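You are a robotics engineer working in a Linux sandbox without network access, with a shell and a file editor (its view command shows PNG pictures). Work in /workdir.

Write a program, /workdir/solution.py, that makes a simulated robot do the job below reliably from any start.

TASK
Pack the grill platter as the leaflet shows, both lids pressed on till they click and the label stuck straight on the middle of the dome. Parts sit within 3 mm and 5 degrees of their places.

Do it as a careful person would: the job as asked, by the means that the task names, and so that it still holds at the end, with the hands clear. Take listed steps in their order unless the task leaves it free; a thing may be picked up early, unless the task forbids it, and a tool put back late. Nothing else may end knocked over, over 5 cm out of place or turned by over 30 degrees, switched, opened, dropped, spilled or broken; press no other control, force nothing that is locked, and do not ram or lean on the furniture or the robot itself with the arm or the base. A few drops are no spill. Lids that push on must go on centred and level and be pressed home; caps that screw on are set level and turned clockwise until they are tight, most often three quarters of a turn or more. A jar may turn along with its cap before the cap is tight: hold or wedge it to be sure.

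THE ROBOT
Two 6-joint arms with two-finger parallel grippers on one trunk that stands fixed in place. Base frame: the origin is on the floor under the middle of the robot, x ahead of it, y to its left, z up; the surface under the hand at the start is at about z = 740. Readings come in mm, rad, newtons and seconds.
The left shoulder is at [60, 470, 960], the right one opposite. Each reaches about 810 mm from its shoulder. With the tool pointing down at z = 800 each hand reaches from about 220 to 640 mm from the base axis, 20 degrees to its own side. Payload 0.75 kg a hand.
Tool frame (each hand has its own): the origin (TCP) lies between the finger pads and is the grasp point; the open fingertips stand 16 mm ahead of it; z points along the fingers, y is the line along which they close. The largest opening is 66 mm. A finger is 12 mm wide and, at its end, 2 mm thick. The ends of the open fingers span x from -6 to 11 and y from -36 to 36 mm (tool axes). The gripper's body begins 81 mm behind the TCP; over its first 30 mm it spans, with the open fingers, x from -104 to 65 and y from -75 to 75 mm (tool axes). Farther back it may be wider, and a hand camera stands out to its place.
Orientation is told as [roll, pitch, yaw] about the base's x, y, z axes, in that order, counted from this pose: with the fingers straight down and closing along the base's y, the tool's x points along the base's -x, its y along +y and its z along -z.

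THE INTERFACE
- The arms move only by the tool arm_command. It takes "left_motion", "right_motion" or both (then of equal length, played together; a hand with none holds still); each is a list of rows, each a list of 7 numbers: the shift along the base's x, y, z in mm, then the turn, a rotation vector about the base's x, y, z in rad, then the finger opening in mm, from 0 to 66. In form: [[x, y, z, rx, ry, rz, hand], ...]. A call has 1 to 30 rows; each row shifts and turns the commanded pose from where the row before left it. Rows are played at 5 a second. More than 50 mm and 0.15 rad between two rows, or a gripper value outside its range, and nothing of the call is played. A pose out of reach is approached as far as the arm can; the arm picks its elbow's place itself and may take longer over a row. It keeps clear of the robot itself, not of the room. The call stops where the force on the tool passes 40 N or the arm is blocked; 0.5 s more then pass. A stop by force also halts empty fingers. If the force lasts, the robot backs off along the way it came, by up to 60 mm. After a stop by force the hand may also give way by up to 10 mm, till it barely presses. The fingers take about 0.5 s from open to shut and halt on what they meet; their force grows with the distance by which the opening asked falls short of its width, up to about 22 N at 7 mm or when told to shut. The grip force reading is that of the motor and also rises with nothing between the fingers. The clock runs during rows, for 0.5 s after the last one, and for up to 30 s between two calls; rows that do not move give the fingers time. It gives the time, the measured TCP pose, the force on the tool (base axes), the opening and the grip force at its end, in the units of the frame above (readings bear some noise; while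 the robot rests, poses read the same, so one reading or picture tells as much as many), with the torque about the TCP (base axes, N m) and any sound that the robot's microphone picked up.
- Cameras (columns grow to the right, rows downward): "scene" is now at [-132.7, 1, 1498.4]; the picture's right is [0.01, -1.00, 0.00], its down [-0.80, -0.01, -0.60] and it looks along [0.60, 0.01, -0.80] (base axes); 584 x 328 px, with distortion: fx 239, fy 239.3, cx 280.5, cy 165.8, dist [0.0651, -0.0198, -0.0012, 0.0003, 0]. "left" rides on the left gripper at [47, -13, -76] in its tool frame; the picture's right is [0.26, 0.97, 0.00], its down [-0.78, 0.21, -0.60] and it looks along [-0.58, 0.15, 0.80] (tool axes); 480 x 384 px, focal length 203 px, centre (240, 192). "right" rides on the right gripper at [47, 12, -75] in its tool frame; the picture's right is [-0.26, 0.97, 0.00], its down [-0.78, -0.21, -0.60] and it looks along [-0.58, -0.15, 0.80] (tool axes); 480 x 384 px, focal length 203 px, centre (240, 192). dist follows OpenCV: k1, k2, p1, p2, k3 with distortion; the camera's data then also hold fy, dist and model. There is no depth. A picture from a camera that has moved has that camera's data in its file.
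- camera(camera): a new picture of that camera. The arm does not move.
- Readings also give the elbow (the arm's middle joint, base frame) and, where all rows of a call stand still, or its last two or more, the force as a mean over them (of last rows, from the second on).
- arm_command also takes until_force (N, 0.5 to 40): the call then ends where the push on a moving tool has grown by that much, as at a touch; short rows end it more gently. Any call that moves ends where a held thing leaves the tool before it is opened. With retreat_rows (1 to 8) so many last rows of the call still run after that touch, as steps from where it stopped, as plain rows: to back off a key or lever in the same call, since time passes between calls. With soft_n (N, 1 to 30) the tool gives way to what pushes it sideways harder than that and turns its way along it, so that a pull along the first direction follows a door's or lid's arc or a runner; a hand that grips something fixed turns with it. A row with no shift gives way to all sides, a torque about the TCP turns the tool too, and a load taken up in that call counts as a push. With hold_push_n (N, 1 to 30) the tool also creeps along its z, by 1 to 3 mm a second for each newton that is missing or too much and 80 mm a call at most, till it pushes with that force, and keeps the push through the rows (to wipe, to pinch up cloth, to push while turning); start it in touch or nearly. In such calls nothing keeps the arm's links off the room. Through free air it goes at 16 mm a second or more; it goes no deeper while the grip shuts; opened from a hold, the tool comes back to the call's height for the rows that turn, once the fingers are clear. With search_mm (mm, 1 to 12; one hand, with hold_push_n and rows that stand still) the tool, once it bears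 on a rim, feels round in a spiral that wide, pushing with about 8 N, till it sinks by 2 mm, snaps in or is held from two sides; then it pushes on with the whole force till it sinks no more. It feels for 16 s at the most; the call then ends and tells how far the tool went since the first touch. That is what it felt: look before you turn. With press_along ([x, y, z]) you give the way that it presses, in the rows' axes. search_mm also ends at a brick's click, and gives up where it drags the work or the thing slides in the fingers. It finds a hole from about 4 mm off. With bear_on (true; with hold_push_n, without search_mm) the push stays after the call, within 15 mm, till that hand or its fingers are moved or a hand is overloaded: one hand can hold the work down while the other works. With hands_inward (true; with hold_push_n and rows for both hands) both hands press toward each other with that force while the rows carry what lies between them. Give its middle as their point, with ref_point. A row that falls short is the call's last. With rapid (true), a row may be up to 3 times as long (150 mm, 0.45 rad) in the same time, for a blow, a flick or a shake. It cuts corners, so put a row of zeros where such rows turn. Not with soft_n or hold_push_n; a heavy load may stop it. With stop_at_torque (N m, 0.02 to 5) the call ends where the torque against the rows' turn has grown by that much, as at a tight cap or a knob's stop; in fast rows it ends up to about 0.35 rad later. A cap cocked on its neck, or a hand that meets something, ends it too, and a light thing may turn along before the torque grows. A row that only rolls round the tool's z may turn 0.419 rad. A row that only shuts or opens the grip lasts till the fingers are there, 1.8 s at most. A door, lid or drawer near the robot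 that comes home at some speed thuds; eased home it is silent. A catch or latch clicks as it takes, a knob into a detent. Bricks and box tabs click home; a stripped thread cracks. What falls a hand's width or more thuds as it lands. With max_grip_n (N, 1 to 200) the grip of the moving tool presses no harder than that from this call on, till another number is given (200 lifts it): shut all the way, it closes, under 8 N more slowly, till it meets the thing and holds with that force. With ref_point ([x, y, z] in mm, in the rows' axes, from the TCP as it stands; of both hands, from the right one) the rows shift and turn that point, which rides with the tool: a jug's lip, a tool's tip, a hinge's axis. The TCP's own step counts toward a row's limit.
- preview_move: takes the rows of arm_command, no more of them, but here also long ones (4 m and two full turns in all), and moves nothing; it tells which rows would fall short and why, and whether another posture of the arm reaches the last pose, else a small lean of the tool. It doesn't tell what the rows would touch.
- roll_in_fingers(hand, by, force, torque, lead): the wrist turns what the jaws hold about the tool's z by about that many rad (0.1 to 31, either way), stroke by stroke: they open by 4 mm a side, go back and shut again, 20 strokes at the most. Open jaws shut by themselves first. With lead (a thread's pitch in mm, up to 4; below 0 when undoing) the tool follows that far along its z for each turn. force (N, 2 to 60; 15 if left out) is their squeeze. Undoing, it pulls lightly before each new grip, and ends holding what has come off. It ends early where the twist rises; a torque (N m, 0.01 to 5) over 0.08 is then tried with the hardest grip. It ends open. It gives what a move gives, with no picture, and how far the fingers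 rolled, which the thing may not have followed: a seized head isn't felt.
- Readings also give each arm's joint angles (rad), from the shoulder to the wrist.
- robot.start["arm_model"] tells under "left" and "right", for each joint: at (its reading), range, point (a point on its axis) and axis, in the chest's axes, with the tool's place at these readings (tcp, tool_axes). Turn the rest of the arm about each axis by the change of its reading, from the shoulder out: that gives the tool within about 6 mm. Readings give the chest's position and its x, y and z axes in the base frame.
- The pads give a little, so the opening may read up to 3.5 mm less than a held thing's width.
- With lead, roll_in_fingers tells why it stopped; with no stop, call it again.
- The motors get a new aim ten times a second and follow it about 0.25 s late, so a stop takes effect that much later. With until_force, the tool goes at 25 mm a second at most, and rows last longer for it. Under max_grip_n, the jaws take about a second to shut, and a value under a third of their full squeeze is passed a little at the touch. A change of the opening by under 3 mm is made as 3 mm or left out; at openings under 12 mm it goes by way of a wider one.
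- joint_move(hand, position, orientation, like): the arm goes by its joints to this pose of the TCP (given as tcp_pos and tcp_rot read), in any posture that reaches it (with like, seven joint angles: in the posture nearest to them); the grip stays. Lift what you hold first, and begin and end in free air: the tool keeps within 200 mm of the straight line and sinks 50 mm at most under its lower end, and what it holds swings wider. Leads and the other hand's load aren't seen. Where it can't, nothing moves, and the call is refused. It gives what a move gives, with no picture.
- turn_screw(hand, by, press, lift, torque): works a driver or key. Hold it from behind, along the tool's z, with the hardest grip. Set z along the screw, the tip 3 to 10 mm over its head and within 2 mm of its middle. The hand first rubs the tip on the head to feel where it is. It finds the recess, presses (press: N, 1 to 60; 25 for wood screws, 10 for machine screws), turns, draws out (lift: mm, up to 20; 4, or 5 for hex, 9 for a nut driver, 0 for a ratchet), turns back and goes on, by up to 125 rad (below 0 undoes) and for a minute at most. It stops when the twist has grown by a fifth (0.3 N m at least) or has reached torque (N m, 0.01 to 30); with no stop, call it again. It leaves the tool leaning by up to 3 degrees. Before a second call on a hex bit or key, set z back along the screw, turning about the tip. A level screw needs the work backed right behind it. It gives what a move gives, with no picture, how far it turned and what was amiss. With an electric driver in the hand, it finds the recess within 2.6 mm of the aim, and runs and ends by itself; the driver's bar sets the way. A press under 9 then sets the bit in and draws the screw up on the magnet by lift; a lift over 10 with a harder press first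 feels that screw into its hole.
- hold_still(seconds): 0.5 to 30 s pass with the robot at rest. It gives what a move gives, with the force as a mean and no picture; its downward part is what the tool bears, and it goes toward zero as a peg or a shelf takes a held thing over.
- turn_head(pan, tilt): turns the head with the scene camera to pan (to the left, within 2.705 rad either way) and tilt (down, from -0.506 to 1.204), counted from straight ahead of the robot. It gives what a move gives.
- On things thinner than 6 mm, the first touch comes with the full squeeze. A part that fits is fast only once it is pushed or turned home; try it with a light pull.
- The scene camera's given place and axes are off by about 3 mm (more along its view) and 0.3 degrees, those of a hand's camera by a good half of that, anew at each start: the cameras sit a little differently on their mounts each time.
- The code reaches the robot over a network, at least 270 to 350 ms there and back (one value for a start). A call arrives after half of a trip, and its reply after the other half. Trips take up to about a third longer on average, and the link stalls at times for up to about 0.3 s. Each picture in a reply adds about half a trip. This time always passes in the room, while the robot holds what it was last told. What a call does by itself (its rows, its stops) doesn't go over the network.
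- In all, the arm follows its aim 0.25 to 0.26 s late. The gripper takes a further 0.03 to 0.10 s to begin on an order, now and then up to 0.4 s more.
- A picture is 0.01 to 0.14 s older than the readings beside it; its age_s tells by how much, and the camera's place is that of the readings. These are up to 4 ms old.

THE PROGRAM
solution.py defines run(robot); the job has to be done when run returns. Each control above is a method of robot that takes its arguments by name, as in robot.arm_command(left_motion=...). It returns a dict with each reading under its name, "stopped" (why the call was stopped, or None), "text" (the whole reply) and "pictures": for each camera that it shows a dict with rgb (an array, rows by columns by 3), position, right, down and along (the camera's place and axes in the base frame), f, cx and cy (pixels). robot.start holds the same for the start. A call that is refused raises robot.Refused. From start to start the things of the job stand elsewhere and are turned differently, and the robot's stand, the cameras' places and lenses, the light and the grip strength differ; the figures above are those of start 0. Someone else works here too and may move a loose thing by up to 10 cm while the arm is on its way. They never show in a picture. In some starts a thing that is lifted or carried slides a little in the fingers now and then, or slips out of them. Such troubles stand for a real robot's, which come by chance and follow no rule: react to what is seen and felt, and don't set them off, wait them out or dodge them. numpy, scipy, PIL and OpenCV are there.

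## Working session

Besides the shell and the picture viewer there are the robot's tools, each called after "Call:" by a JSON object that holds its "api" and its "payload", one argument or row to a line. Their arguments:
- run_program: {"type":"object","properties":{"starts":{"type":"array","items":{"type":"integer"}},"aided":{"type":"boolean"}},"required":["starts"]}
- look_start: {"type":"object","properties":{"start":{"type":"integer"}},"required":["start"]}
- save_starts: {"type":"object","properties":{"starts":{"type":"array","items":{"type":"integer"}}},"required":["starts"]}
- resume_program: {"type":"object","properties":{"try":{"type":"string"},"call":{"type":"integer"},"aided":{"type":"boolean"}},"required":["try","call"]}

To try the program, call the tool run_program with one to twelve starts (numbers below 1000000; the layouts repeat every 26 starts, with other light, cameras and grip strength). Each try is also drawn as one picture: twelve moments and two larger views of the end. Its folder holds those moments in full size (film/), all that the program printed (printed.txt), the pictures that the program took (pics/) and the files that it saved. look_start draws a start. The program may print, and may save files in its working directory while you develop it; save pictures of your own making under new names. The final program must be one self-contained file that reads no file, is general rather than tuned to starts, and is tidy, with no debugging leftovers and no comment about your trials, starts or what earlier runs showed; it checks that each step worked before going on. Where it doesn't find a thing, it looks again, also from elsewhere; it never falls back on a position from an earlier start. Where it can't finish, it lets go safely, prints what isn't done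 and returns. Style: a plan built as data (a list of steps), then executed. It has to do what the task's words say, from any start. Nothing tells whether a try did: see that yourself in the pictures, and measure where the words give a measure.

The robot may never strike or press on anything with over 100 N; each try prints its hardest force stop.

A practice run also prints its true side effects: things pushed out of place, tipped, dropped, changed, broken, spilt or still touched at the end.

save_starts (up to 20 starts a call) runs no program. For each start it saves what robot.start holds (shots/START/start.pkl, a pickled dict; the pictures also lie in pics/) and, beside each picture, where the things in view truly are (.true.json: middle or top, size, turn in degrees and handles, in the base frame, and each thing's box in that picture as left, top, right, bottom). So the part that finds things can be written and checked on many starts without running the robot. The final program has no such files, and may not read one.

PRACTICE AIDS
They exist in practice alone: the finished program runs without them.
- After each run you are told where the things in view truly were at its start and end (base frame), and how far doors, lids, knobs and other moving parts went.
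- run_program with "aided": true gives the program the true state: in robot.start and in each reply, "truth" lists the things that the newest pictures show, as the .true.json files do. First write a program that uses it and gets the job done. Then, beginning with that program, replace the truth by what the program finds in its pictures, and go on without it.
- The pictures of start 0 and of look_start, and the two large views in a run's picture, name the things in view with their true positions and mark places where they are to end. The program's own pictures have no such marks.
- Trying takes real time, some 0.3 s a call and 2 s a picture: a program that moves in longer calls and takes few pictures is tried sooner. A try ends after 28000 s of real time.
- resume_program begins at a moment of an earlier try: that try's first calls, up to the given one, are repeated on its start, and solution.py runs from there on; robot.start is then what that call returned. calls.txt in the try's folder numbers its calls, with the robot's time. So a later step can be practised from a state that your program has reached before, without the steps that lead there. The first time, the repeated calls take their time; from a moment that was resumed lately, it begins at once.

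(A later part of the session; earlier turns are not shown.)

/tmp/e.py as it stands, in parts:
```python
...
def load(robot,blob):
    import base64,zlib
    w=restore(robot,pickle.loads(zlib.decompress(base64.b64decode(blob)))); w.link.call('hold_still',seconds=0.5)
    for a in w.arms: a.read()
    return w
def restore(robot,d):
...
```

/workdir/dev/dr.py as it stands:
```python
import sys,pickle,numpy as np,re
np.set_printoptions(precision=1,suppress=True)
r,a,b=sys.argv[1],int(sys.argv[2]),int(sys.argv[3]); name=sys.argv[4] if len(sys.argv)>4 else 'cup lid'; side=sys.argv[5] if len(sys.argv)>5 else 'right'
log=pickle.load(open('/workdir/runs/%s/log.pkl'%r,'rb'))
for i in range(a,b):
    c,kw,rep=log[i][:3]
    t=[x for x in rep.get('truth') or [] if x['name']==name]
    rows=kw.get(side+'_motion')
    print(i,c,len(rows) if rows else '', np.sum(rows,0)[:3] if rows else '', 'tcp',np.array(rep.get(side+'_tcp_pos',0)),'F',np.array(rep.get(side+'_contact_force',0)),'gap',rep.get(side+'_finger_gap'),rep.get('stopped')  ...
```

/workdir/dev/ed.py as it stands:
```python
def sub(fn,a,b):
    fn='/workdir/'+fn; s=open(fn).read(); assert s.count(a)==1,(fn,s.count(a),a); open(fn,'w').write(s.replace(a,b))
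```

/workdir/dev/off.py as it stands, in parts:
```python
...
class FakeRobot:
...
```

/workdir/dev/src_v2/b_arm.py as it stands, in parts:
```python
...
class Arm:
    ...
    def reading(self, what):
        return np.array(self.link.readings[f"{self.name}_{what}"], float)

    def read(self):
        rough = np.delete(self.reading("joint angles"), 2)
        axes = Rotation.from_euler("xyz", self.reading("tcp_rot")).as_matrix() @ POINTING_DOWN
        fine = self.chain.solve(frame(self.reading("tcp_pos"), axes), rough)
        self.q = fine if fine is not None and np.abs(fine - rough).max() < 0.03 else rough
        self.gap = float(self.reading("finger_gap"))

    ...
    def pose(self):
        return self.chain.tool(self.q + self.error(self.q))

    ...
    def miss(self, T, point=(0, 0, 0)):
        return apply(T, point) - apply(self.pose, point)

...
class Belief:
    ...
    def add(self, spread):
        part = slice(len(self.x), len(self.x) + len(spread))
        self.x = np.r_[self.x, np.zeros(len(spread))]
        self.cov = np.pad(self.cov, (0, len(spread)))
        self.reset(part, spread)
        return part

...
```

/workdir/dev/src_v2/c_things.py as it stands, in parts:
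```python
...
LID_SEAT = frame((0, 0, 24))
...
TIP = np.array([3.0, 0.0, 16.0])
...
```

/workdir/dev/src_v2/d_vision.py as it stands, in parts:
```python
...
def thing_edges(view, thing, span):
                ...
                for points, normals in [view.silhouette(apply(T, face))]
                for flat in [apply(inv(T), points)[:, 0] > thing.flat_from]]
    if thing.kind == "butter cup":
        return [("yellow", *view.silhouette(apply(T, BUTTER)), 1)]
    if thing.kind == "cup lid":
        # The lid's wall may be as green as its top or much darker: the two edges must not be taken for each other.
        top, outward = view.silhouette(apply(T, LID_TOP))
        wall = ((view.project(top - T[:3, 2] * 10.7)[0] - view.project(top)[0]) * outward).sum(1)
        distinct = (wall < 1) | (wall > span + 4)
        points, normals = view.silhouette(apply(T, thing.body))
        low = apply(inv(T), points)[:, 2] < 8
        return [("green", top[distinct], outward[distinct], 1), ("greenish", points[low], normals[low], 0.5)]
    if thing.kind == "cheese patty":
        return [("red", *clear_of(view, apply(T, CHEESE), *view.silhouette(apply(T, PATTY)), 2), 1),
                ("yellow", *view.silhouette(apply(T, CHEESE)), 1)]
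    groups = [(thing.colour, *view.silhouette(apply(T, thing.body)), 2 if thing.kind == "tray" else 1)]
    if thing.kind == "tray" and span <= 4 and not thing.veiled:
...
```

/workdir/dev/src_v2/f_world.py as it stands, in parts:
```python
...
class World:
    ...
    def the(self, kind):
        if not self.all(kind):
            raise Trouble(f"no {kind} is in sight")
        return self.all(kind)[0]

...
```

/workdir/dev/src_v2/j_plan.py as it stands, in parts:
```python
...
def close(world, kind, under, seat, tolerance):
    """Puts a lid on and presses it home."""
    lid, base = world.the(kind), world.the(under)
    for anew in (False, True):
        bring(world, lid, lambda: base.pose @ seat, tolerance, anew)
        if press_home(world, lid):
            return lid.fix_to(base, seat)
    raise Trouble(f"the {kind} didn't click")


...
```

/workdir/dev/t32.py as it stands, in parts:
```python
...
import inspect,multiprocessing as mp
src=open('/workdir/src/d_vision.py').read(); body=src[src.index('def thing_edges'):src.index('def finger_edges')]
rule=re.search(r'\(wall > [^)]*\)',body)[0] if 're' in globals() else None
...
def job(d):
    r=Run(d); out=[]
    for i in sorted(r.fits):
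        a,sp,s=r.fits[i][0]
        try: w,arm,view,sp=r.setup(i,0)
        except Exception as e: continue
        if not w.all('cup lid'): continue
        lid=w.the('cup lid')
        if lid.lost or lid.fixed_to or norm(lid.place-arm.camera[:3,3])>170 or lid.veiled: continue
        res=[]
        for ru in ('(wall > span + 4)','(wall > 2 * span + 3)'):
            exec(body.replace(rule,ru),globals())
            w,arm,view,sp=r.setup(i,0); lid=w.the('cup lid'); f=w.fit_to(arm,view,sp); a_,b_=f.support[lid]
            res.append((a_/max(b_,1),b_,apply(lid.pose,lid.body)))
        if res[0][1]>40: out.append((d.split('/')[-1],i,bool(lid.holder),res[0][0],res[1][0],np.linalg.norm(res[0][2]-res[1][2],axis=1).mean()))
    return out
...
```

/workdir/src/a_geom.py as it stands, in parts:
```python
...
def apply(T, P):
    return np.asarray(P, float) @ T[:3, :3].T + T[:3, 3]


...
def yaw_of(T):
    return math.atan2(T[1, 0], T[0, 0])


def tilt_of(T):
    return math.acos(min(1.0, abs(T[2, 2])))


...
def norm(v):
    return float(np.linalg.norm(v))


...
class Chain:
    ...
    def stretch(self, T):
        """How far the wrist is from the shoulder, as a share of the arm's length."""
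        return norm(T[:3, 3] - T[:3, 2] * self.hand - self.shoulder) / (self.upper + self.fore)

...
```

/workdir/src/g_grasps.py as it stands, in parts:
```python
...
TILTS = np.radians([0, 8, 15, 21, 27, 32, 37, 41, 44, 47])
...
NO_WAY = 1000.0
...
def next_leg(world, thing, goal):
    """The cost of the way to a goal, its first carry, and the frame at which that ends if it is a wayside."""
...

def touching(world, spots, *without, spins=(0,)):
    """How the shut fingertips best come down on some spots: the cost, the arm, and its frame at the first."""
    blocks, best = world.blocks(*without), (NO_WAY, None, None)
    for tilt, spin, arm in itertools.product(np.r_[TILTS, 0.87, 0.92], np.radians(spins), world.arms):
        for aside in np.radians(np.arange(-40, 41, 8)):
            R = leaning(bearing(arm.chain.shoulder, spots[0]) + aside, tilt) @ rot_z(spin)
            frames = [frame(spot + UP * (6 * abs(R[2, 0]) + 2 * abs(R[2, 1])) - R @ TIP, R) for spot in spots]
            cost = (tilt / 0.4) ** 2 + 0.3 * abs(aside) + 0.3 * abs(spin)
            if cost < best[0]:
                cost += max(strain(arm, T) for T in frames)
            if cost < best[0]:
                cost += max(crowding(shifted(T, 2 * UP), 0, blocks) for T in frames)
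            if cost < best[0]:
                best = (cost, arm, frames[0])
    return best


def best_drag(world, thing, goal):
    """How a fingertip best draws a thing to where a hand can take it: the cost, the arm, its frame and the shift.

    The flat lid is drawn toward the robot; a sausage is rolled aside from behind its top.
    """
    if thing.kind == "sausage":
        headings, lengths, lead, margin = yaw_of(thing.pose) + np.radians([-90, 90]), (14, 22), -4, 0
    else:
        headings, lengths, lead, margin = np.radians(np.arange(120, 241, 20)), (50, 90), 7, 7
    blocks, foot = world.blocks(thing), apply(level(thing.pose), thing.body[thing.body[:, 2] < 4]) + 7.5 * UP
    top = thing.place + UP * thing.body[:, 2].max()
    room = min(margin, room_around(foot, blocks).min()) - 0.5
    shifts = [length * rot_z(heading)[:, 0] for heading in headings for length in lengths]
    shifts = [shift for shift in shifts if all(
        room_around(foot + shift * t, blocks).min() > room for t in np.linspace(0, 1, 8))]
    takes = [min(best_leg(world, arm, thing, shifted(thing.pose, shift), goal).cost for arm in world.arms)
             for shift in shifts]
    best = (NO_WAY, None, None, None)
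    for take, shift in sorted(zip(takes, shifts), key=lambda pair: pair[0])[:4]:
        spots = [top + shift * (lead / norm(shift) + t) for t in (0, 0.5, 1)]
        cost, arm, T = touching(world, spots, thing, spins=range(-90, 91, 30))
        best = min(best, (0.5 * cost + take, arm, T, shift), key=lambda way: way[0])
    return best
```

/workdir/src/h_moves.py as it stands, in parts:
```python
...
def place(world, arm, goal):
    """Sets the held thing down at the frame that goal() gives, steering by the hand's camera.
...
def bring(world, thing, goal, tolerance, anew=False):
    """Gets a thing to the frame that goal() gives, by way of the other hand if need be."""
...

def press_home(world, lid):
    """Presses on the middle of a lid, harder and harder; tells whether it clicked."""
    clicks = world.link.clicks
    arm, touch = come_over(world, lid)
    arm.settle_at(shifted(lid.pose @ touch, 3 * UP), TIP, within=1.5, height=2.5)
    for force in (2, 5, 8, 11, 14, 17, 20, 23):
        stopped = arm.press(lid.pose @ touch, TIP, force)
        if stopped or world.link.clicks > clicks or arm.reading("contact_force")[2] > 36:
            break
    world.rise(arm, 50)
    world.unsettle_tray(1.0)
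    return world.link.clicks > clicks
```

```bash
cd /workdir; export OMP_NUM_THREADS=1 OPENBLAS_NUM_THREADS=1; python3 dev/dr.py 055_start119 568 600 'platter tray' left | cut -c1-170; awk '{n=$1+0} n>=568 && n<=598' runs/055_start119/trace.txt | cut -c1-150
```

```text
568 arm_command 6 [-0.3 -0.3 -1.6] tcp [516.1 234.  829.9] F [ 1.  -0.4 -1.7] gap 0.2   
569 arm_command 6 [-0.3  0.9 -4.4] tcp [517.  234.3 826.9] F [ 3.  -0.1  0. ] gap 0.2   
570 arm_command 6 [-0.1 -0.1 -0.1] tcp [515.  234.2 826.5] F [-1.9  0.7 -0.5] gap 0.2   
571 arm_command 6 [-0.1 -0.4 -0.4] tcp [516.7 233.4 826.9] F [-0.2 -0.4 -1. ] gap 0.2   
572 arm_command 6 [ 0.  -0.2  0.2] tcp [514.7 233.4 826.5] F [ 0.1  0.1 -0.1] gap 0.2   
573 arm_command 7 [ 0.1  1.6 -3.7] tcp [517.2 237.  822.7] F [ 5.4  0.3 -0.7] gap 0.2   
574 arm_command 6 [-1.  -1.1 -0.5] tcp [511.  232.5 821.2] F [-1.4 -0.6 -1. ] gap 0.2   
575 arm_command 6 [ 0.3  1.7 -1.7] tcp [513.6 233.7 820.4] F [-1.9 -2.1 -0.8] gap 0.2   
576 arm_command 6 [ 1.3 -0.1  2.5] tcp [515.2 233.8 824.3] F [-0.2 -0.3 -0.5] gap 0.2   
577 arm_command 7 [ 0.3  1.1 -4.5] tcp [515.4 235.3 817.8] F [-0.3  0.6 -0.1] gap 0.2   
578 arm_command 6 [-0.2 -0.1 -1.3] tcp [515.4 235.3 817.5] F [ 3.3 -1.   0.1] gap 0.2   
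579 arm_command 6 [ 0.   0.  -0.3] tcp [515.3 235.3 817.6] F [-0.1 -0.6  0.4] gap 0.2   
580 arm_command 6 [-0.1  0.   0.1] tcp [515.2 235.3 817.3] F [ 4.2 -0.5 -0.5] gap 0.2   
581 camera   tcp 0 F 0 gap None  [([528.0, 205.0, 753.0], 0)] 
582 camera   tcp 0 F 0 gap None  [([528.0, 205.0, 753.0], 0)] 
583 arm_command 16 [  2.8 -15.5  50.8] tcp [519.5 218.5 869.3] F [ 3.2 -1.1 -0.3] gap 0.2   
584 arm_command 14 [  2.1  17.  -36.5] tcp [520.3 237.  831.2] F [-2.9  0.7  0.5] gap 0.2   
585 arm_command 6 [ 0.1  0.1 -0.3] tcp [521.  237.1 831.4] F [ 0.8 -0.5 -0.4] gap 0.2   
586 arm_command 6 [0.1 0.1 0.3] tcp [520.  236.8 832.1] F [-4.1  0.7 -0.5] gap 0.2   
587 arm_command 6 [ 0.2 -0.3  0.5] tcp [521.1 236.3 832.5] F [-2.3 -1.  -0.8] gap 0.2   
588 camera   tcp 0 F 0 gap None  [([531.0, 210.0, 753.0], 0)] 
589 camera   tcp 0 F 0 gap None  [([531.0, 210.0, 753.0], 0)] 
590 arm_command 6 [2.4 4.3 0.2] tcp [524.2 242.  832.9] F [-0.8  0.3  0.1] gap 0.2   
591 arm_command 6 [-0.1 -0.7  0.4] tcp [523.4 240.6 833.1] F [ 0.5 -0.4 -0.5] gap 0.2   
592 camera   tcp 0 F 0 gap None  [([531.0, 210.0, 753.0], 0)] 
593 camera   tcp 0 F 0 gap None  [([531.0, 210.0, 753.0], 0)] 
594 arm_command 6 [ 0.   1.  -5.7] tcp [522.8 242.1 828.5] F [-3.2 -0.5  0.3] gap 0.2   
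595 arm_command 6 [-0.   0.2  0.9] tcp [524.2 242.  829. ] F [ 4.3 -0.3  0.2] gap 0.2   
596 arm_command 6 [-0.2  0.3 -1.8] tcp [523.3 242.1 825.8] F [-0.5  0.1  0. ] gap 0.2   
597 arm_command 6 [ 0.2  0.5 -3.4] tcp [524.  243.1 821.9] F [-0.8  0.7  0.6] gap 0.2   
598 arm_command 6 [ 0.   0.4 -0.8] tcp [523.3 242.8 821.8] F [ 2.4 -0.6 -1.3] gap 0.2   
599 arm_command 6 [-0.1  0.  -2.8] tcp [523.3 242.8 820.9] F [-1.2  0.5  0.6] gap 0.2   
    568 ease [  1.4  -0.5   0.0] -> [  0.2  -0.8   1.6] 0.2deg
    569 ease [  0.3   0.6  -3.2] -> [ -0.8   0.2   0.1] 0.3deg
    570 ease [ -0.8   0.2   0.0] -> [  1.6   0.3   0.6] 0.4deg
    571 ease [  1.6   0.3   0.0] -> [ -0.5   1.0  -0.4] 0.4deg
    572 ease [ -0.5   1.0   0.0] -> [  1.8   1.1   0.4] 0.4deg
    573 ease [  1.9   1.9  -3.4] -> [ -1.4  -1.8   0.4] 0.6deg
    574 ease [ -1.4  -1.8   0.0] -> [  5.5   3.0   1.4] 0.5deg
    575 ease [  5.5   3.0   0.0] -> [  2.3   1.6   1.0] 0.4deg
    576 ease [  2.3   1.6   2.8] -> [  1.5   1.4  -1.0] 0.5deg
    577 ease [  1.5   1.9  -5.0] -> [  0.9   0.4   1.3] 0.2deg
    578 ease [  0.9   0.4   0.0] -> [  0.8   0.4   0.3] 0.1deg
    579 ease [  0.8   0.4   0.0] -> [  0.8   0.4  -0.1] 0.2deg
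    580 ease [  0.8   0.4   0.0] -> [  0.8   0.4   0.3] 0.2deg
  581 look r [ -0.2  -0.0  -0.1] [ -0.0   0.1  -0.0] tra150/159 lab51/51 cup21/33 dom266/293 LABEL [  5.1  -5.2] -0.1 tilt 1[[522.0, 198.0, 815.0], -9
  582 look l [ -0.2   0.1  -0.4] [  0.0   0.0  -0.1] lab67/68 sau10/70 cup12/12 dom111/218 LABEL [  4.0  -5.0] 0.1 tilt 0[[522.0, 198.0, 815.0], -96.0
    585 ease [  0.7  -0.8   0.0] -> [ -0.1  -1.0  -0.2] 0.2deg
    586 ease [ -0.1  -1.0   0.0] -> [  1.1  -0.6  -0.9] 0.2deg
    587 ease [  1.1  -0.6   0.0] -> [ -0.3  -0.1  -0.5] 0.3deg
  588 look r [ -0.0  -0.0   0.0] [  0.0   0.0  -0.0] tra128/129 lab51/53 cup21/35 dom266/301 LABEL [  6.1  -2.9] -0.1 tilt 13[[527.0, 201.0, 822.0], -
  589 look l [ -0.2  -0.1   0.2] [ -0.0   0.0  -0.0] tra22/28 lab56/57 sau20/71 cup39/43 dom139/211 LABEL [  4.8  -2.3] -0.2 tilt 13[[527.0, 201.0, 82
    590 ease [  2.9   4.5   0.0] -> [ -0.6  -1.3  -0.4] 0.6deg
    591 ease [ -0.6  -1.3   0.0] -> [  0.2   0.2  -0.3] 0.5deg
  592 look r [  0.0  -0.0   0.0] [ -0.0   0.0   0.0] tra129/130 lab51/51 cup25/40 dom264/305 LABEL [  1.3  -0.6] 0.2 tilt 13[[530.0, 206.0, 823.0], -9
  593 look l [  0.1   0.0  -0.0] [  0.0  -0.0   0.0] tra19/29 lab56/57 sau8/66 cup35/38 dom138/203 LABEL [  0.1  -0.1] 0.1 tilt 14[[530.0, 206.0, 823.
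    594 ease [  0.3   1.4  -6.4] -> [  1.0  -0.2  -1.4] 0.3deg
    595 ease [  1.0  -0.2   0.0] -> [ -0.8  -0.1  -0.7] 0.6deg
    596 ease [ -0.8  -0.1  -2.0] -> [  0.2  -0.2   1.2] 0.4deg
    597 ease [  0.2   0.6  -2.8] -> [ -0.6  -0.6   1.4] 0.5deg
    598 ease [ -0.6  -0.6   0.0] -> [  0.2  -0.2   0.0] 0.4deg
```

```bash
cd /workdir; export OMP_NUM_THREADS=1 OPENBLAS_NUM_THREADS=1; for r in runs/0[345]*; do awk '/STEP 14/{f=1} /STEP 15/{f=0} f' $r/trace.txt 2>/dev/null | grep -e ' press 5 ' | sed -e 's/.*press \([0-9]*\) miss \[ *[-0-9.]* *[-0-9.]* *\([-0-9.]*\)\].*clicks \(.\).*/\2/' ; done | sort -n | tr '\n' ' '; echo
python3 - <<'E'
import sys; sys.path.insert(0,'dev')
from ed import sub
sub('src/d_vision.py',"(wall > span + 4)","(wall > 2 * span + 3)")
sub('src/g_grasps.py','''def touching(world, spots, *without, spins=(0,)):
    """How the shut fingertips best come down on some spots: the cost, the arm, and its frame at the first."""
    blocks, best = world.blocks(*without), (NO_WAY, None, None)
    for tilt, spin, arm in itertools.product(np.r_[TILTS, 0.87, 0.92], np.radians(spins), world.arms):
''','''def touching(world, spots, *without, spins=(0,), tilts=(*TILTS, 0.87, 0.92)):
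    """How the shut fingertips best come down on some spots: the cost, the arm, and its frame at the first."""
    blocks, best = world.blocks(*without), (NO_WAY, None, None)
    for tilt, spin, arm in itertools.product(tilts, np.radians(spins), world.arms):
''')
sub('src/g_grasps.py','''    The flat lid is drawn toward the robot; a sausage is rolled aside from behind its top.
    """
    if thing.kind == "sausage":
        headings, lengths, lead, margin = yaw_of(thing.pose) + np.radians([-90, 90]), (14, 22), -4, 0
    else:
        headings, lengths, lead, margin = np.radians(np.arange(120, 241, 20)), (50, 90), 7, 7
''','''    The flat lid is drawn toward the robot; a sausage is rolled aside from behind its top. The fingers stay
    steep enough to touch with their pads, not with their smooth sides.
    """
    if thing.kind == "sausage":
        headings, lengths, leads, margin = yaw_of(thing.pose) + np.radians([-90, 90]), (14, 22), (-4,), 0
    else:
        headings, lengths, leads, margin = np.radians(np.arange(120, 241, 20)), (50, 90), (7, 13), 7
''')
sub('src/g_grasps.py','''    for take, shift in sorted(zip(takes, shifts), key=lambda pair: pair[0])[:4]:
        spots = [top + shift * (lead / norm(shift) + t) for t in (0, 0.5, 1)]
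        cost, arm, T = touching(world, spots, thing, spins=range(-90, 91, 30))
        best = min(best, (0.5 * cost + take, arm, T, shift), key=lambda way: way[0])
''','''    for (take, shift), lead in itertools.product(sorted(zip(takes, shifts), key=lambda pair: pair[0])[:4], leads):
        spots = [top + shift * (lead / norm(shift) + t) for t in (0, 0.5, 1)]
        cost, arm, T = touching(world, spots, thing, spins=range(-90, 91, 30), tilts=TILTS[TILTS < 0.74])
        best = min(best, (0.5 * cost + take + 0.2 * (lead - leads[0]), arm, T, shift), key=lambda way: way[0])
''')
E
cat > dev/t34.py <<'E'
exec(open('/workdir/dev/fl.py').read())
seen=set()
for p in sys.argv[1:]:
  for d in sorted(glob.glob('/workdir/runs/%s*'%p)):
    k=int(d.split('start')[-1])%26
    if k in seen: continue
    try: st=pickle.load(open(d+'/state12.pkl','rb'))
    except: continue
    seen.add(k)
    log=pickle.load(open(d+'/log.pkl','rb')); w=restore(FakeRobot(log[0][2]),st); lid=w.the('cup lid'); goal=w.the('butter cup').pose@LID_SEAT
    t=time.time(); c,leg,stop=next_leg(w,lid,goal); o='%2d %s leg %.1f'%(k,lid.place[:2],c)
    if leg.arm: o+=' tilt %.0f %s'%(np.degrees(tilt_of(lid.pose@leg.grasp)),'via' if stop is not None else '')
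    if c>7:
        e,a,T,s=best_drag(w,lid,goal)
        o+=' drag %.1f'%e+(' %s tilt %.0f lead %.0f stretch %.3f %s'%(a.name,np.degrees(tilt_of(T)),(apply(T,TIP)-lid.place)@s/norm(s),a.chain.stretch(T),s[:2]) if a else '')
    print(o,'%.0fs'%(time.time()-t),flush=True)
E
python3 dev/t34.py 055 044 042 041 040
```

```text
-1.1 0.5 0.6 0.6 0.7 0.8 0.8 0.9 0.9 0.9 0.9 1.0 1.0 1.1 1.1 1.2 1.3 1.3 1.3 1.4 1.4 1.4 1.4 1.5 1.5 1.5 1.6 1.7 1.7 1.8 1.8 1.9 1.9 2.0 2.0 2.1 2.1 2.2 2.2 2.3 2.4 2.6 2.8 
 6 [631.7 -58.7] leg 1000.0 drag 8.8 right tilt 37 lead 7 stretch 0.949 [-68.9  57.9] 2s
 7 [598.1  -4.6] leg 12.8 tilt 44  drag 6.0 right tilt 41 lead 7 stretch 0.941 [-90.0   0.0] 2s
 8 [615.7 -36.2] leg 1000.0 drag 9.4 right tilt 37 lead 7 stretch 0.965 [-84.6  30.8] 3s
 9 [625.3 -20.0] leg 20.5 tilt 44 via drag 9.7 right tilt 41 lead 13 stretch 0.960 [-90.0   0.0] 2s
10 [593.1 -23.8] leg 19.0 tilt 41 via drag 6.0 right tilt 41 lead 7 stretch 0.923 [-90.0   0.0] 3s
11 [642.8 -212.1] leg 6.1 tilt 37  0s
12 [601.2  -0.8] leg 13.9 tilt 44  drag 6.2 left tilt 41 lead 7 stretch 0.950 [-90.0   0.0] 2s
13 [644.4 -62.2] leg 15.0 tilt 41 via drag 1000.0 2s
14 [681.8 -161.5] leg 6.8 tilt 41  0s
15 [600.5 -32.8] leg 13.2 tilt 41 via drag 5.7 right tilt 37 lead 7 stretch 0.933 [-84.6  30.8] 3s
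16 [603.1 -42.7] leg 13.0 tilt 41 via drag 7.1 right tilt 37 lead 7 stretch 0.925 [-90.0   0.0] 3s
17 [498.9 -80.5] leg 7.0 tilt 41  drag 4.1 right tilt 15 lead 7 stretch 0.884 [-25.0  43.3] 0s
23 [619.4 -24.7] leg 1000.0 drag 11.3 right tilt 37 lead 13 stretch 0.964 [-90.0   0.0] 2s
25 [584.2  -7.2] leg 13.5 tilt 44  drag 5.1 right tilt 37 lead 7 stretch 0.939 [-90.0   0.0] 3s
 3 [621.5 -28.0] leg 1000.0 drag 8.4 right tilt 41 lead 7 stretch 0.954 [-90.0   0.0] 2s
 5 [604.5 -32.3] leg 13.4 tilt 41 via drag 6.6 right tilt 37 lead 7 stretch 0.935 [-90.0   0.0] 2s
 1 [609.4 -25.3] leg 14.0 tilt 41 via drag 6.9 right tilt 41 lead 7 stretch 0.933 [-90.0   0.0] 3s
 4 [615.6 -131.1] leg 8.3 tilt 44  drag 8.7 right tilt 27 lead 7 stretch 0.914 [-38.3  32.1] 3s
19 [601.1 -28.4] leg 13.3 tilt 41 via drag 5.6 right tilt 37 lead 7 stretch 0.938 [-84.6  30.8] 3s
20 [596.8 -46.3] leg 12.3 tilt 37 via drag 5.5 right tilt 37 lead 7 stretch 0.916 [-84.6  30.8] 3s
 0 [610.0   3.2] leg 13.2 tilt 44  drag 6.5 left tilt 41 lead 7 stretch 0.954 [-90.0   0.0] 2s
 2 [591.1  -0.8] leg 10.3 tilt 41  drag 5.5 right tilt 41 lead 7 stretch 0.936 [-90.0   0.0] 2s
21 [583.9 -113.3] leg 10.0 tilt 21 via drag 11.1 right tilt 21 lead 7 stretch 0.916 [-84.6  30.8] 1s
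24 [516.2 -84.9] leg 8.9 tilt 44  drag 3.1 right tilt 21 lead 7 stretch 0.864 [-45.0  77.9] 1s
```

```bash
cd /workdir; export OMP_NUM_THREADS=1 OPENBLAS_NUM_THREADS=1; python3 - <<'E'
import sys; sys.path.insert(0,'dev')
from ed import sub
sub('src/h_moves.py','''def press_home(world, lid):
    """Presses on the middle of a lid, harder and harder; tells whether it clicked."""
''','''def press_home(world, lid, leeway):
    """Presses on the middle of a lid, harder and harder; tells whether it clicked.

    A lid that is met higher than the leeway allows sits cocked, and is not forced.
    """
''')
sub('src/h_moves.py','''        if stopped or world.link.clicks > clicks or arm.reading("contact_force")[2] > 36:
''','''        cocked = force > 2 and -arm.miss(lid.pose @ touch, TIP)[2] > leeway
        if stopped or cocked or world.link.clicks > clicks or arm.reading("contact_force")[2] > 36:
''')
sub('src/j_plan.py','''    for anew in (False, True):
        bring(world, lid, lambda: base.pose @ seat, tolerance, anew)
        if press_home(world, lid):
''','''    for anew, leeway in ((False, 3.0), (True, 6.0)):
        bring(world, lid, lambda: base.pose @ seat, tolerance, anew)
        if press_home(world, lid, leeway):
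''')
E
sed -n 60,80p dev/trace.py | cut -c1-200; dev/x.sh dev/none.py
```

```text
    for nm in('peel_label','pass_label','lay_label','press_home'):
        def wrap_(f0,nm):
            def f(w,*A):
                save(w,'state_%s.pkl'%nm); print(n(w),nm.upper(),'t',w.link.readings['t']); return f0(w,*A)
            return f
        g[nm]=wrap_(g[nm],nm)
_trace()
def _trace2():
    g=globals(); ex0=examine
    def ex(w,th):
        import time; t=time.process_time()
        try: ex0(w,th)
        finally: say(len(w.link.robot.log)-1,'EXAMINED',th.kind,th.place,'tilt %.0f'%np.degrees(tilt_of(th.pose)),'mid',apply(th.pose,UP*th.body[:,2].max()/2),'%.0fs'%(time.process_time()-t),err(w,th)
    g['examine']=ex
_trace2()
2462 solution.py
```

Call:
{"api": "run_program", "payload": {
  "starts": [136,139,133,127,134,122,126,130],
  "aided": true
}}

```text
start 136: the program ran to its end; ended at 1359 s after 549 calls; force stops 0; side effects: none; picture: runs/056_start136/film.png
truly, at the start (base frame, mm): platter tray middle [497.0, 217.0, 753.0], turned -87.0 degrees; plain patty middle [314.0, -52.0, 757.0], turned -87.0 degrees; cheese-topped patty middle [404.0, -47.0, 758.0], turned -87.0 degrees; plain patty middle [319.0, -137.0, 757.0], turned -87.0 degrees; cheese-topped patty middle [409.0, -131.0, 758.0], turned -87.0 degrees; plain patty middle [324.0, -221.0, 757.0], turned -87.0 degrees; cheese-topped patty middle [414.0, -216.0, 758.0], turned -87.0 degrees; beef sausage middle [273.0, 263.0, 759.0], turned -88.0 degrees; beef sausage middle [277.0, 123.0, 759.0], turned -88.0 degrees; beef sausage middle [323.0, 265.0, 759.0], turned -88.0 degrees; beef sausage middle [327.0, 125.0, 759.0], turned -88.0 degrees; butter cup middle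 [521.0, 1.0, 756.0], turned -82.0 degrees; platter label middle [529.0, -236.0, 815.0], turned -55.0 degrees; cup lid middle [633.0, -60.0, 745.0], turned -121.0 degrees; clear dome lid middle [435.0, 571.0, 771.0], turned -5.0 degrees; sausage board middle [300.0, 194.0, 744.0], turned -88.0 degrees
truly, at the end (base frame, mm): platter tray middle [497.0, 217.0, 753.0], turned -87.0 degrees; plain patty middle [561.0, 326.0, 753.0], turned 93.0 degrees; cheese-topped patty middle [491.0, 323.0, 754.0], turned -86.0 degrees; plain patty middle [420.0, 317.0, 753.0], turned -86.0 degrees; cheese-topped patty middle [574.0, 119.0, 754.0], turned -87.0 degrees; plain patty middle [505.0, 114.0, 753.0], turned 96.0 degrees; cheese-topped patty middle [433.0, 109.0, 754.0], turned 4.0 degrees; beef sausage middle [584.0, 221.0, 755.0], turned -87.0 degrees; beef sausage middle [548.0, 220.0, 755.0], turned -87.0 degrees; beef sausage middle [412.0, 211.0, 755.0], turned -86.0 degrees; beef sausage middle [447.0, 215.0, 755.0], turned -87.0 degrees; platter label middle [498.0, 217.0, 803.0], turned -87.0 degrees; cup lid middle [497.0, 218.0, 774.0], turned -145.0 degrees; clear dome lid middle [497.0, 217.0, 789.0], turned -87.0 degrees; sausage board middle [300.0, 194.0, 744.0], turned -88.0 degrees
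Trying to pack a plain patty: the plain patty isn't where it should be
The label is 0.4 mm and 0.2 degrees off its place.
The platter is packed.

start 139: the program ran to its end; ended at 1333 s after 538 calls; force stops 0; side effects: none; picture: runs/056_start139/film.png
truly, at the start (base frame, mm): platter tray middle [512.0, 193.0, 753.0], turned -90.0 degrees; plain patty middle [316.0, -55.0, 757.0], turned -97.0 degrees; cheese-topped patty middle [405.0, -66.0, 758.0], turned -97.0 degrees; plain patty middle [305.0, -139.0, 757.0], turned -97.0 degrees; cheese-topped patty middle [394.0, -150.0, 758.0], turned -97.0 degrees; plain patty middle [295.0, -224.0, 757.0], turned -97.0 degrees; cheese-topped patty middle [384.0, -235.0, 758.0], turned -97.0 degrees; beef sausage middle [283.0, 245.0, 759.0], turned -92.0 degrees; beef sausage middle [278.0, 105.0, 759.0], turned -92.0 degrees; beef sausage middle [333.0, 243.0, 759.0], turned -92.0 degrees; beef sausage middle [328.0, 103.0, 759.0], turned -92.0 degrees; butter cup middle [506.0, -49.0, 756.0], turned -83.0 degrees; platter label middle [516.0, -212.0, 815.0], turned -64.0 degrees; cup lid middle [626.0, -21.0, 745.0], turned -78.0 degrees; clear dome lid middle [438.0, 551.0, 771.0], turned -18.0 degrees; patty board middle [350.0, -145.0, 744.0], turned -97.0 degrees
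truly, at the end (base frame, mm): platter tray middle [512.0, 196.0, 753.0], turned -90.0 degrees; plain patty middle [583.0, 299.0, 753.0], turned -91.0 degrees; cheese-topped patty middle [512.0, 300.0, 754.0], turned -91.0 degrees; plain patty middle [443.0, 299.0, 753.0], turned 88.0 degrees; cheese-topped patty middle [581.0, 91.0, 754.0], turned -89.0 degrees; plain patty middle [512.0, 92.0, 753.0], turned 89.0 degrees; cheese-topped patty middle [441.0, 92.0, 754.0], turned 179.0 degrees; beef sausage middle [597.0, 195.0, 755.0], turned -91.0 degrees; beef sausage middle [563.0, 194.0, 755.0], turned -91.0 degrees; beef sausage middle [425.0, 196.0, 755.0], turned -90.0 degrees; beef sausage middle [461.0, 195.0, 755.0], turned -91.0 degrees; platter label middle [511.0, 196.0, 803.0], turned -91.0 degrees; cup lid middle [511.0, 196.0, 774.0], turned -84.0 degrees; clear dome lid middle [512.0, 196.0, 789.0], turned -91.0 degrees; sausage board middle [306.0, 174.0, 744.0], turned -92.0 degrees
Trying to pack a plain patty: the plain patty isn't where it should be
The label is 0.9 mm and 0.0 degrees off its place.
The platter is packed.

start 133: the program ran to its end; ended at 1383 s after 549 calls; force stops 0; side effects: none; picture: runs/056_start133/film.png
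truly, at the start (base frame, mm): platter tray middle [541.0, 189.0, 753.0], turned -92.0 degrees; plain patty middle [339.0, -59.0, 757.0], turned -86.0 degrees; cheese-topped patty middle [429.0, -52.0, 758.0], turned -86.0 degrees; plain patty middle [345.0, -143.0, 757.0], turned -86.0 degrees; cheese-topped patty middle [435.0, -137.0, 758.0], turned -86.0 degrees; plain patty middle [351.0, -228.0, 757.0], turned -86.0 degrees; cheese-topped patty middle [441.0, -222.0, 758.0], turned -86.0 degrees; beef sausage middle [322.0, 308.0, 759.0], turned -94.0 degrees; beef sausage middle [312.0, 168.0, 759.0], turned -94.0 degrees; beef sausage middle [372.0, 304.0, 759.0], turned -94.0 degrees; beef sausage middle [362.0, 165.0, 759.0], turned -94.0 degrees; butter cup middle [540.0, -30.0, 756.0], turned -94.0 degrees; platter label middle [607.0, -144.0, 815.0], turned -103.0 degrees; cup lid middle [614.0, -35.0, 745.0], turned -90.0 degrees; clear dome lid middle [470.0, 532.0, 771.0], turned -1.0 degrees; sausage board middle [342.0, 236.0, 744.0], turned -94.0 degrees
truly, at the end (base frame, mm): platter tray middle [542.0, 187.0, 753.0], turned -92.0 degrees; plain patty middle [615.0, 289.0, 753.0], turned -90.0 degrees; cheese-topped patty middle [545.0, 292.0, 754.0], turned -92.0 degrees; plain patty middle [476.0, 295.0, 753.0], turned 88.0 degrees; cheese-topped patty middle [609.0, 82.0, 754.0], turned -92.0 degrees; plain patty middle [539.0, 83.0, 753.0], turned 87.0 degrees; cheese-topped patty middle [468.0, 86.0, 754.0], turned 89.0 degrees; beef sausage middle [629.0, 184.0, 755.0], turned -92.0 degrees; beef sausage middle [593.0, 184.0, 755.0], turned -93.0 degrees; beef sausage middle [456.0, 191.0, 755.0], turned -92.0 degrees; beef sausage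 middle [492.0, 189.0, 755.0], turned -92.0 degrees; platter label middle [542.0, 188.0, 803.0], turned -92.0 degrees; cup lid middle [542.0, 188.0, 774.0], turned -101.0 degrees; clear dome lid middle [542.0, 187.0, 789.0], turned -92.0 degrees; sausage board middle [342.0, 236.0, 744.0], turned -94.0 degrees
Trying to close the butter cup: the cup lid didn't come between the fingers
The label is 0.3 mm and 0.1 degrees off its place.
The platter is packed.

start 127: the program ran to its end; ended at 1292 s after 514 calls; force stops 0; side effects: none; picture: runs/056_start127/film.png
truly, at the start (base frame, mm): platter tray middle [516.0, 201.0, 753.0], turned -94.0 degrees; plain patty middle [303.0, -47.0, 757.0], turned -93.0 degrees; cheese-topped patty middle [393.0, -51.0, 758.0], turned -93.0 degrees; plain patty middle [299.0, -132.0, 757.0], turned -93.0 degrees; cheese-topped patty middle [389.0, -136.0, 758.0], turned -93.0 degrees; plain patty middle [295.0, -217.0, 757.0], turned -93.0 degrees; cheese-topped patty middle [385.0, -221.0, 758.0], turned -93.0 degrees; beef sausage middle [277.0, 286.0, 759.0], turned -88.0 degrees; beef sausage middle [282.0, 146.0, 759.0], turned -88.0 degrees; beef sausage middle [327.0, 288.0, 759.0], turned -88.0 degrees; beef sausage middle [332.0, 148.0, 759.0], turned -88.0 degrees; butter cup middle [511.0, -16.0, 756.0], turned -82.0 degrees; platter label middle [557.0, -146.0, 815.0], turned -90.0 degrees; cup lid middle [621.0, -29.0, 745.0], turned -124.0 degrees; clear dome lid middle [539.0, 554.0, 771.0], turned -8.0 degrees; patty board middle [344.0, -134.0, 744.0], turned -93.0 degrees
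truly, at the end (base frame, mm): platter tray middle [515.0, 201.0, 753.0], turned -94.0 degrees; plain patty middle [591.0, 300.0, 753.0], turned -94.0 degrees; cheese-topped patty middle [521.0, 306.0, 754.0], turned -93.0 degrees; plain patty middle [452.0, 310.0, 753.0], turned 85.0 degrees; cheese-topped patty middle [579.0, 94.0, 754.0], turned -94.0 degrees; plain patty middle [507.0, 98.0, 753.0], turned -94.0 degrees; cheese-topped patty middle [437.0, 101.0, 754.0], turned -4.0 degrees; beef sausage middle [601.0, 195.0, 755.0], turned -94.0 degrees; beef sausage middle [566.0, 197.0, 755.0], turned -94.0 degrees; beef sausage middle [429.0, 206.0, 755.0], turned -93.0 degrees; beef sausage middle [465.0, 204.0, 755.0], turned -94.0 degrees; platter label middle [516.0, 201.0, 803.0], turned -94.0 degrees; cup lid middle [516.0, 201.0, 774.0], turned -120.0 degrees; clear dome lid middle [515.0, 201.0, 789.0], turned -94.0 degrees; sausage board middle [304.0, 217.0, 744.0], turned -88.0 degrees
Trying to pack a plain patty: the plain patty isn't where it should be
The label is 0.6 mm and 0.3 degrees off its place.
The platter is packed.

start 134: the program ran to its end; ended at 1444 s after 567 calls; force stops 0; side effects: none; picture: runs/056_start134/film.png
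truly, at the start (base frame, mm): platter tray middle [499.0, 105.0, 753.0], turned -86.0 degrees; plain patty middle [307.0, -180.0, 757.0], turned -87.0 degrees; cheese-topped patty middle [397.0, -176.0, 758.0], turned -87.0 degrees; plain patty middle [311.0, -265.0, 757.0], turned -87.0 degrees; cheese-topped patty middle [401.0, -260.0, 758.0], turned -87.0 degrees; plain patty middle [315.0, -350.0, 757.0], turned -87.0 degrees; cheese-topped patty middle [405.0, -345.0, 758.0], turned -87.0 degrees; beef sausage middle [279.0, 146.0, 759.0], turned -92.0 degrees; beef sausage middle [275.0, 6.0, 759.0], turned -92.0 degrees; beef sausage middle [329.0, 144.0, 759.0], turned -92.0 degrees; beef sausage middle [325.0, 4.0, 759.0], turned -92.0 degrees; butter cup middle [519.0, -142.0, 756.0], turned -85.0 degrees; platter label middle [696.0, -209.0, 815.0], turned -96.0 degrees; cup lid middle [616.0, -128.0, 745.0], turned -67.0 degrees; clear dome lid middle [425.0, 466.0, 771.0], turned -2.0 degrees; sausage board middle [302.0, 75.0, 744.0], turned -92.0 degrees
truly, at the end (base frame, mm): platter tray middle [499.0, 105.0, 753.0], turned -87.0 degrees; plain patty middle [565.0, 212.0, 753.0], turned -90.0 degrees; cheese-topped patty middle [495.0, 208.0, 754.0], turned -91.0 degrees; plain patty middle [422.0, 204.0, 753.0], turned -88.0 degrees; cheese-topped patty middle [574.0, 6.0, 754.0], turned 3.0 degrees; plain patty middle [505.0, 2.0, 753.0], turned 93.0 degrees; cheese-topped patty middle [435.0, -4.0, 754.0], turned -86.0 degrees; beef sausage middle [585.0, 109.0, 755.0], turned -86.0 degrees; beef sausage middle [549.0, 107.0, 755.0], turned -86.0 degrees; beef sausage middle [413.0, 100.0, 755.0], turned -87.0 degrees; beef sausage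 middle [447.0, 102.0, 755.0], turned -87.0 degrees; platter label middle [499.0, 103.0, 803.0], turned -86.0 degrees; cup lid middle [498.0, 106.0, 774.0], turned -68.0 degrees; clear dome lid middle [499.0, 105.0, 789.0], turned -87.0 degrees; patty board middle [356.0, -263.0, 744.0], turned -87.0 degrees
Trying to close the dome: the dome isn't where it should be
Trying to close the dome: the dome doesn't sit right in the fingers
Trying to close the dome: the dome isn't where it should be
The label is 1.4 mm and 0.3 degrees off its place.
The platter is packed.

start 122: the program ran to its end; ended at 1304 s after 519 calls; force stops 0; side effects: none; picture: runs/056_start122/film.png
truly, at the start (base frame, mm): platter tray middle [529.0, 204.0, 753.0], turned -82.0 degrees; plain patty middle [308.0, -64.0, 757.0], turned -93.0 degrees; cheese-topped patty middle [398.0, -69.0, 758.0], turned -93.0 degrees; plain patty middle [304.0, -149.0, 757.0], turned -93.0 degrees; cheese-topped patty middle [394.0, -154.0, 758.0], turned -93.0 degrees; plain patty middle [299.0, -234.0, 757.0], turned -93.0 degrees; cheese-topped patty middle [389.0, -239.0, 758.0], turned -93.0 degrees; beef sausage middle [279.0, 285.0, 759.0], turned -93.0 degrees; beef sausage middle [273.0, 145.0, 759.0], turned -93.0 degrees; beef sausage middle [329.0, 282.0, 759.0], turned -93.0 degrees; beef sausage middle [323.0, 143.0, 759.0], turned -93.0 degrees; butter cup middle [518.0, -51.0, 756.0], turned -89.0 degrees; platter label middle [637.0, -132.0, 815.0], turned -96.0 degrees; cup lid middle [593.0, -25.0, 745.0], turned -90.0 degrees; clear dome lid middle [419.0, 572.0, 771.0], turned -9.0 degrees; sausage board middle [301.0, 214.0, 744.0], turned -93.0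 degrees
truly, at the end (base frame, mm): platter tray middle [525.0, 204.0, 753.0], turned -82.0 degrees; plain patty middle [579.0, 317.0, 753.0], turned 98.0 degrees; cheese-topped patty middle [510.0, 309.0, 754.0], turned -81.0 degrees; plain patty middle [441.0, 297.0, 753.0], turned 98.0 degrees; cheese-topped patty middle [610.0, 112.0, 754.0], turned -81.0 degrees; plain patty middle [540.0, 102.0, 753.0], turned -81.0 degrees; cheese-topped patty middle [471.0, 90.0, 754.0], turned -170.0 degrees; beef sausage middle [610.0, 216.0, 755.0], turned -81.0 degrees; beef sausage middle [575.0, 212.0, 755.0], turned -81.0 degrees; beef sausage middle [440.0, 192.0, 755.0], turned -81.0 degrees; beef sausage middle [475.0, 198.0, 755.0], turned -82.0 degrees; platter label middle [525.0, 204.0, 803.0], turned -81.0 degrees; cup lid middle [525.0, 205.0, 774.0], turned -98.0 degrees; clear dome lid middle [525.0, 204.0, 789.0], turned -82.0 degrees; sausage board middle [301.0, 214.0, 744.0], turned -93.0 degrees
Trying to pack a plain patty: the plain patty isn't where it should be
Trying to close the dome: the left arm was stopped: stopped in row 7 (left hand): the held thing left the tool; the commanded pose is now the measured one
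The label is 1.2 mm and 0.7 degrees off its place.
The platter is packed.

start 126: the program ran to its end; ended at 1217 s after 476 calls; force stops 0; side effects: none; picture: runs/056_start126/film.png
truly, at the start (base frame, mm): platter tray middle [493.0, 201.0, 753.0], turned -90.0 degrees; plain patty middle [290.0, -24.0, 757.0], turned -89.0 degrees; cheese-topped patty middle [380.0, -23.0, 758.0], turned -89.0 degrees; plain patty middle [291.0, -109.0, 757.0], turned -89.0 degrees; cheese-topped patty middle [381.0, -108.0, 758.0], turned -89.0 degrees; plain patty middle [292.0, -194.0, 757.0], turned -89.0 degrees; cheese-topped patty middle [382.0, -193.0, 758.0], turned -89.0 degrees; beef sausage middle [283.0, 279.0, 759.0], turned -92.0 degrees; beef sausage middle [277.0, 140.0, 759.0], turned -92.0 degrees; beef sausage middle [333.0, 277.0, 759.0], turned -92.0 degrees; beef sausage middle [327.0, 137.0, 759.0], turned -92.0 degrees; butter cup middle [512.0, -39.0, 756.0], turned -65.0 degrees; platter label middle [583.0, -183.0, 815.0], turned -69.0 degrees; cup lid middle [609.0, -27.0, 745.0], turned -97.0 degrees; clear dome lid middle [459.0, 543.0, 771.0], turned -14.0 degrees; patty board middle [336.0, -108.0, 744.0], turned -89.0 degrees
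truly, at the end (base frame, mm): platter tray middle [493.0, 202.0, 753.0], turned -89.0 degrees; plain patty middle [562.0, 308.0, 753.0], turned 90.0 degrees; cheese-topped patty middle [491.0, 307.0, 754.0], turned -89.0 degrees; plain patty middle [421.0, 305.0, 753.0], turned 90.0 degrees; cheese-topped patty middle [564.0, 100.0, 754.0], turned -90.0 degrees; plain patty middle [495.0, 97.0, 753.0], turned -89.0 degrees; cheese-topped patty middle [424.0, 97.0, 754.0], turned 1.0 degrees; beef sausage middle [579.0, 204.0, 755.0], turned -90.0 degrees; beef sausage middle [543.0, 202.0, 755.0], turned -89.0 degrees; beef sausage middle [406.0, 201.0, 755.0], turned -89.0 degrees; beef sausage middle [443.0, 201.0, 755.0], turned -89.0 degrees; platter label middle [492.0, 202.0, 803.0], turned -89.0 degrees; cup lid middle [492.0, 203.0, 774.0], turned -94.0 degrees; clear dome lid middle [493.0, 202.0, 789.0], turned -89.0 degrees; sausage board middle [305.0, 208.0, 744.0], turned -92.0 degrees
Trying to pack a cheese patty: the right arm was stopped: stopped in row 9 (right hand): the held thing left the tool; the commanded pose is now the measured one
The label is 0.5 mm and 0.4 degrees off its place.
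The platter is packed.

start 130: the program ran to its end; ended at 1269 s after 517 calls; force stops 0; side effects: none; picture: runs/056_start130/film.png
truly, at the start (base frame, mm): platter tray middle [523.0, 217.0, 753.0], turned -88.0 degrees; plain patty middle [299.0, -54.0, 757.0], turned -88.0 degrees; cheese-topped patty middle [389.0, -51.0, 758.0], turned -88.0 degrees; plain patty middle [302.0, -139.0, 757.0], turned -88.0 degrees; cheese-topped patty middle [392.0, -136.0, 758.0], turned -88.0 degrees; plain patty middle [305.0, -224.0, 757.0], turned -88.0 degrees; cheese-topped patty middle [394.0, -221.0, 758.0], turned -88.0 degrees; beef sausage middle [282.0, 247.0, 759.0], turned -94.0 degrees; beef sausage middle [273.0, 107.0, 759.0], turned -94.0 degrees; beef sausage middle [331.0, 244.0, 759.0], turned -94.0 degrees; beef sausage middle [323.0, 104.0, 759.0], turned -94.0 degrees; butter cup middle [517.0, -30.0, 756.0], turned -73.0 degrees; platter label middle [540.0, -171.0, 815.0], turned -73.0 degrees; cup lid middle [606.0, -3.0, 745.0], turned -76.0 degrees; clear dome lid middle [491.0, 563.0, 771.0], turned 1.0 degrees; patty board middle [347.0, -137.0, 744.0], turned -88.0 degrees
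truly, at the end (base frame, mm): platter tray middle [523.0, 218.0, 753.0], turned -89.0 degrees; plain patty middle [591.0, 323.0, 753.0], turned -89.0 degrees; cheese-topped patty middle [520.0, 323.0, 754.0], turned -89.0 degrees; plain patty middle [451.0, 320.0, 753.0], turned 91.0 degrees; cheese-topped patty middle [596.0, 117.0, 754.0], turned -88.0 degrees; plain patty middle [525.0, 113.0, 753.0], turned 90.0 degrees; cheese-topped patty middle [455.0, 113.0, 754.0], turned 92.0 degrees; beef sausage middle [609.0, 219.0, 755.0], turned -89.0 degrees; beef sausage middle [574.0, 219.0, 755.0], turned -89.0 degrees; beef sausage middle [436.0, 216.0, 755.0], turned -89.0 degrees; beef sausage middle [473.0, 217.0, 755.0], turned -89.0 degrees; platter label middle [524.0, 217.0, 803.0], turned -89.0 degrees; cup lid middle [522.0, 218.0, 774.0], turned -84.0 degrees; clear dome lid middle [523.0, 218.0, 789.0], turned -89.0 degrees; sausage board middle [302.0, 176.0, 744.0], turned -94.0 degrees
The label is 2.0 mm and 0.3 degrees off its place.
The platter is packed.
```

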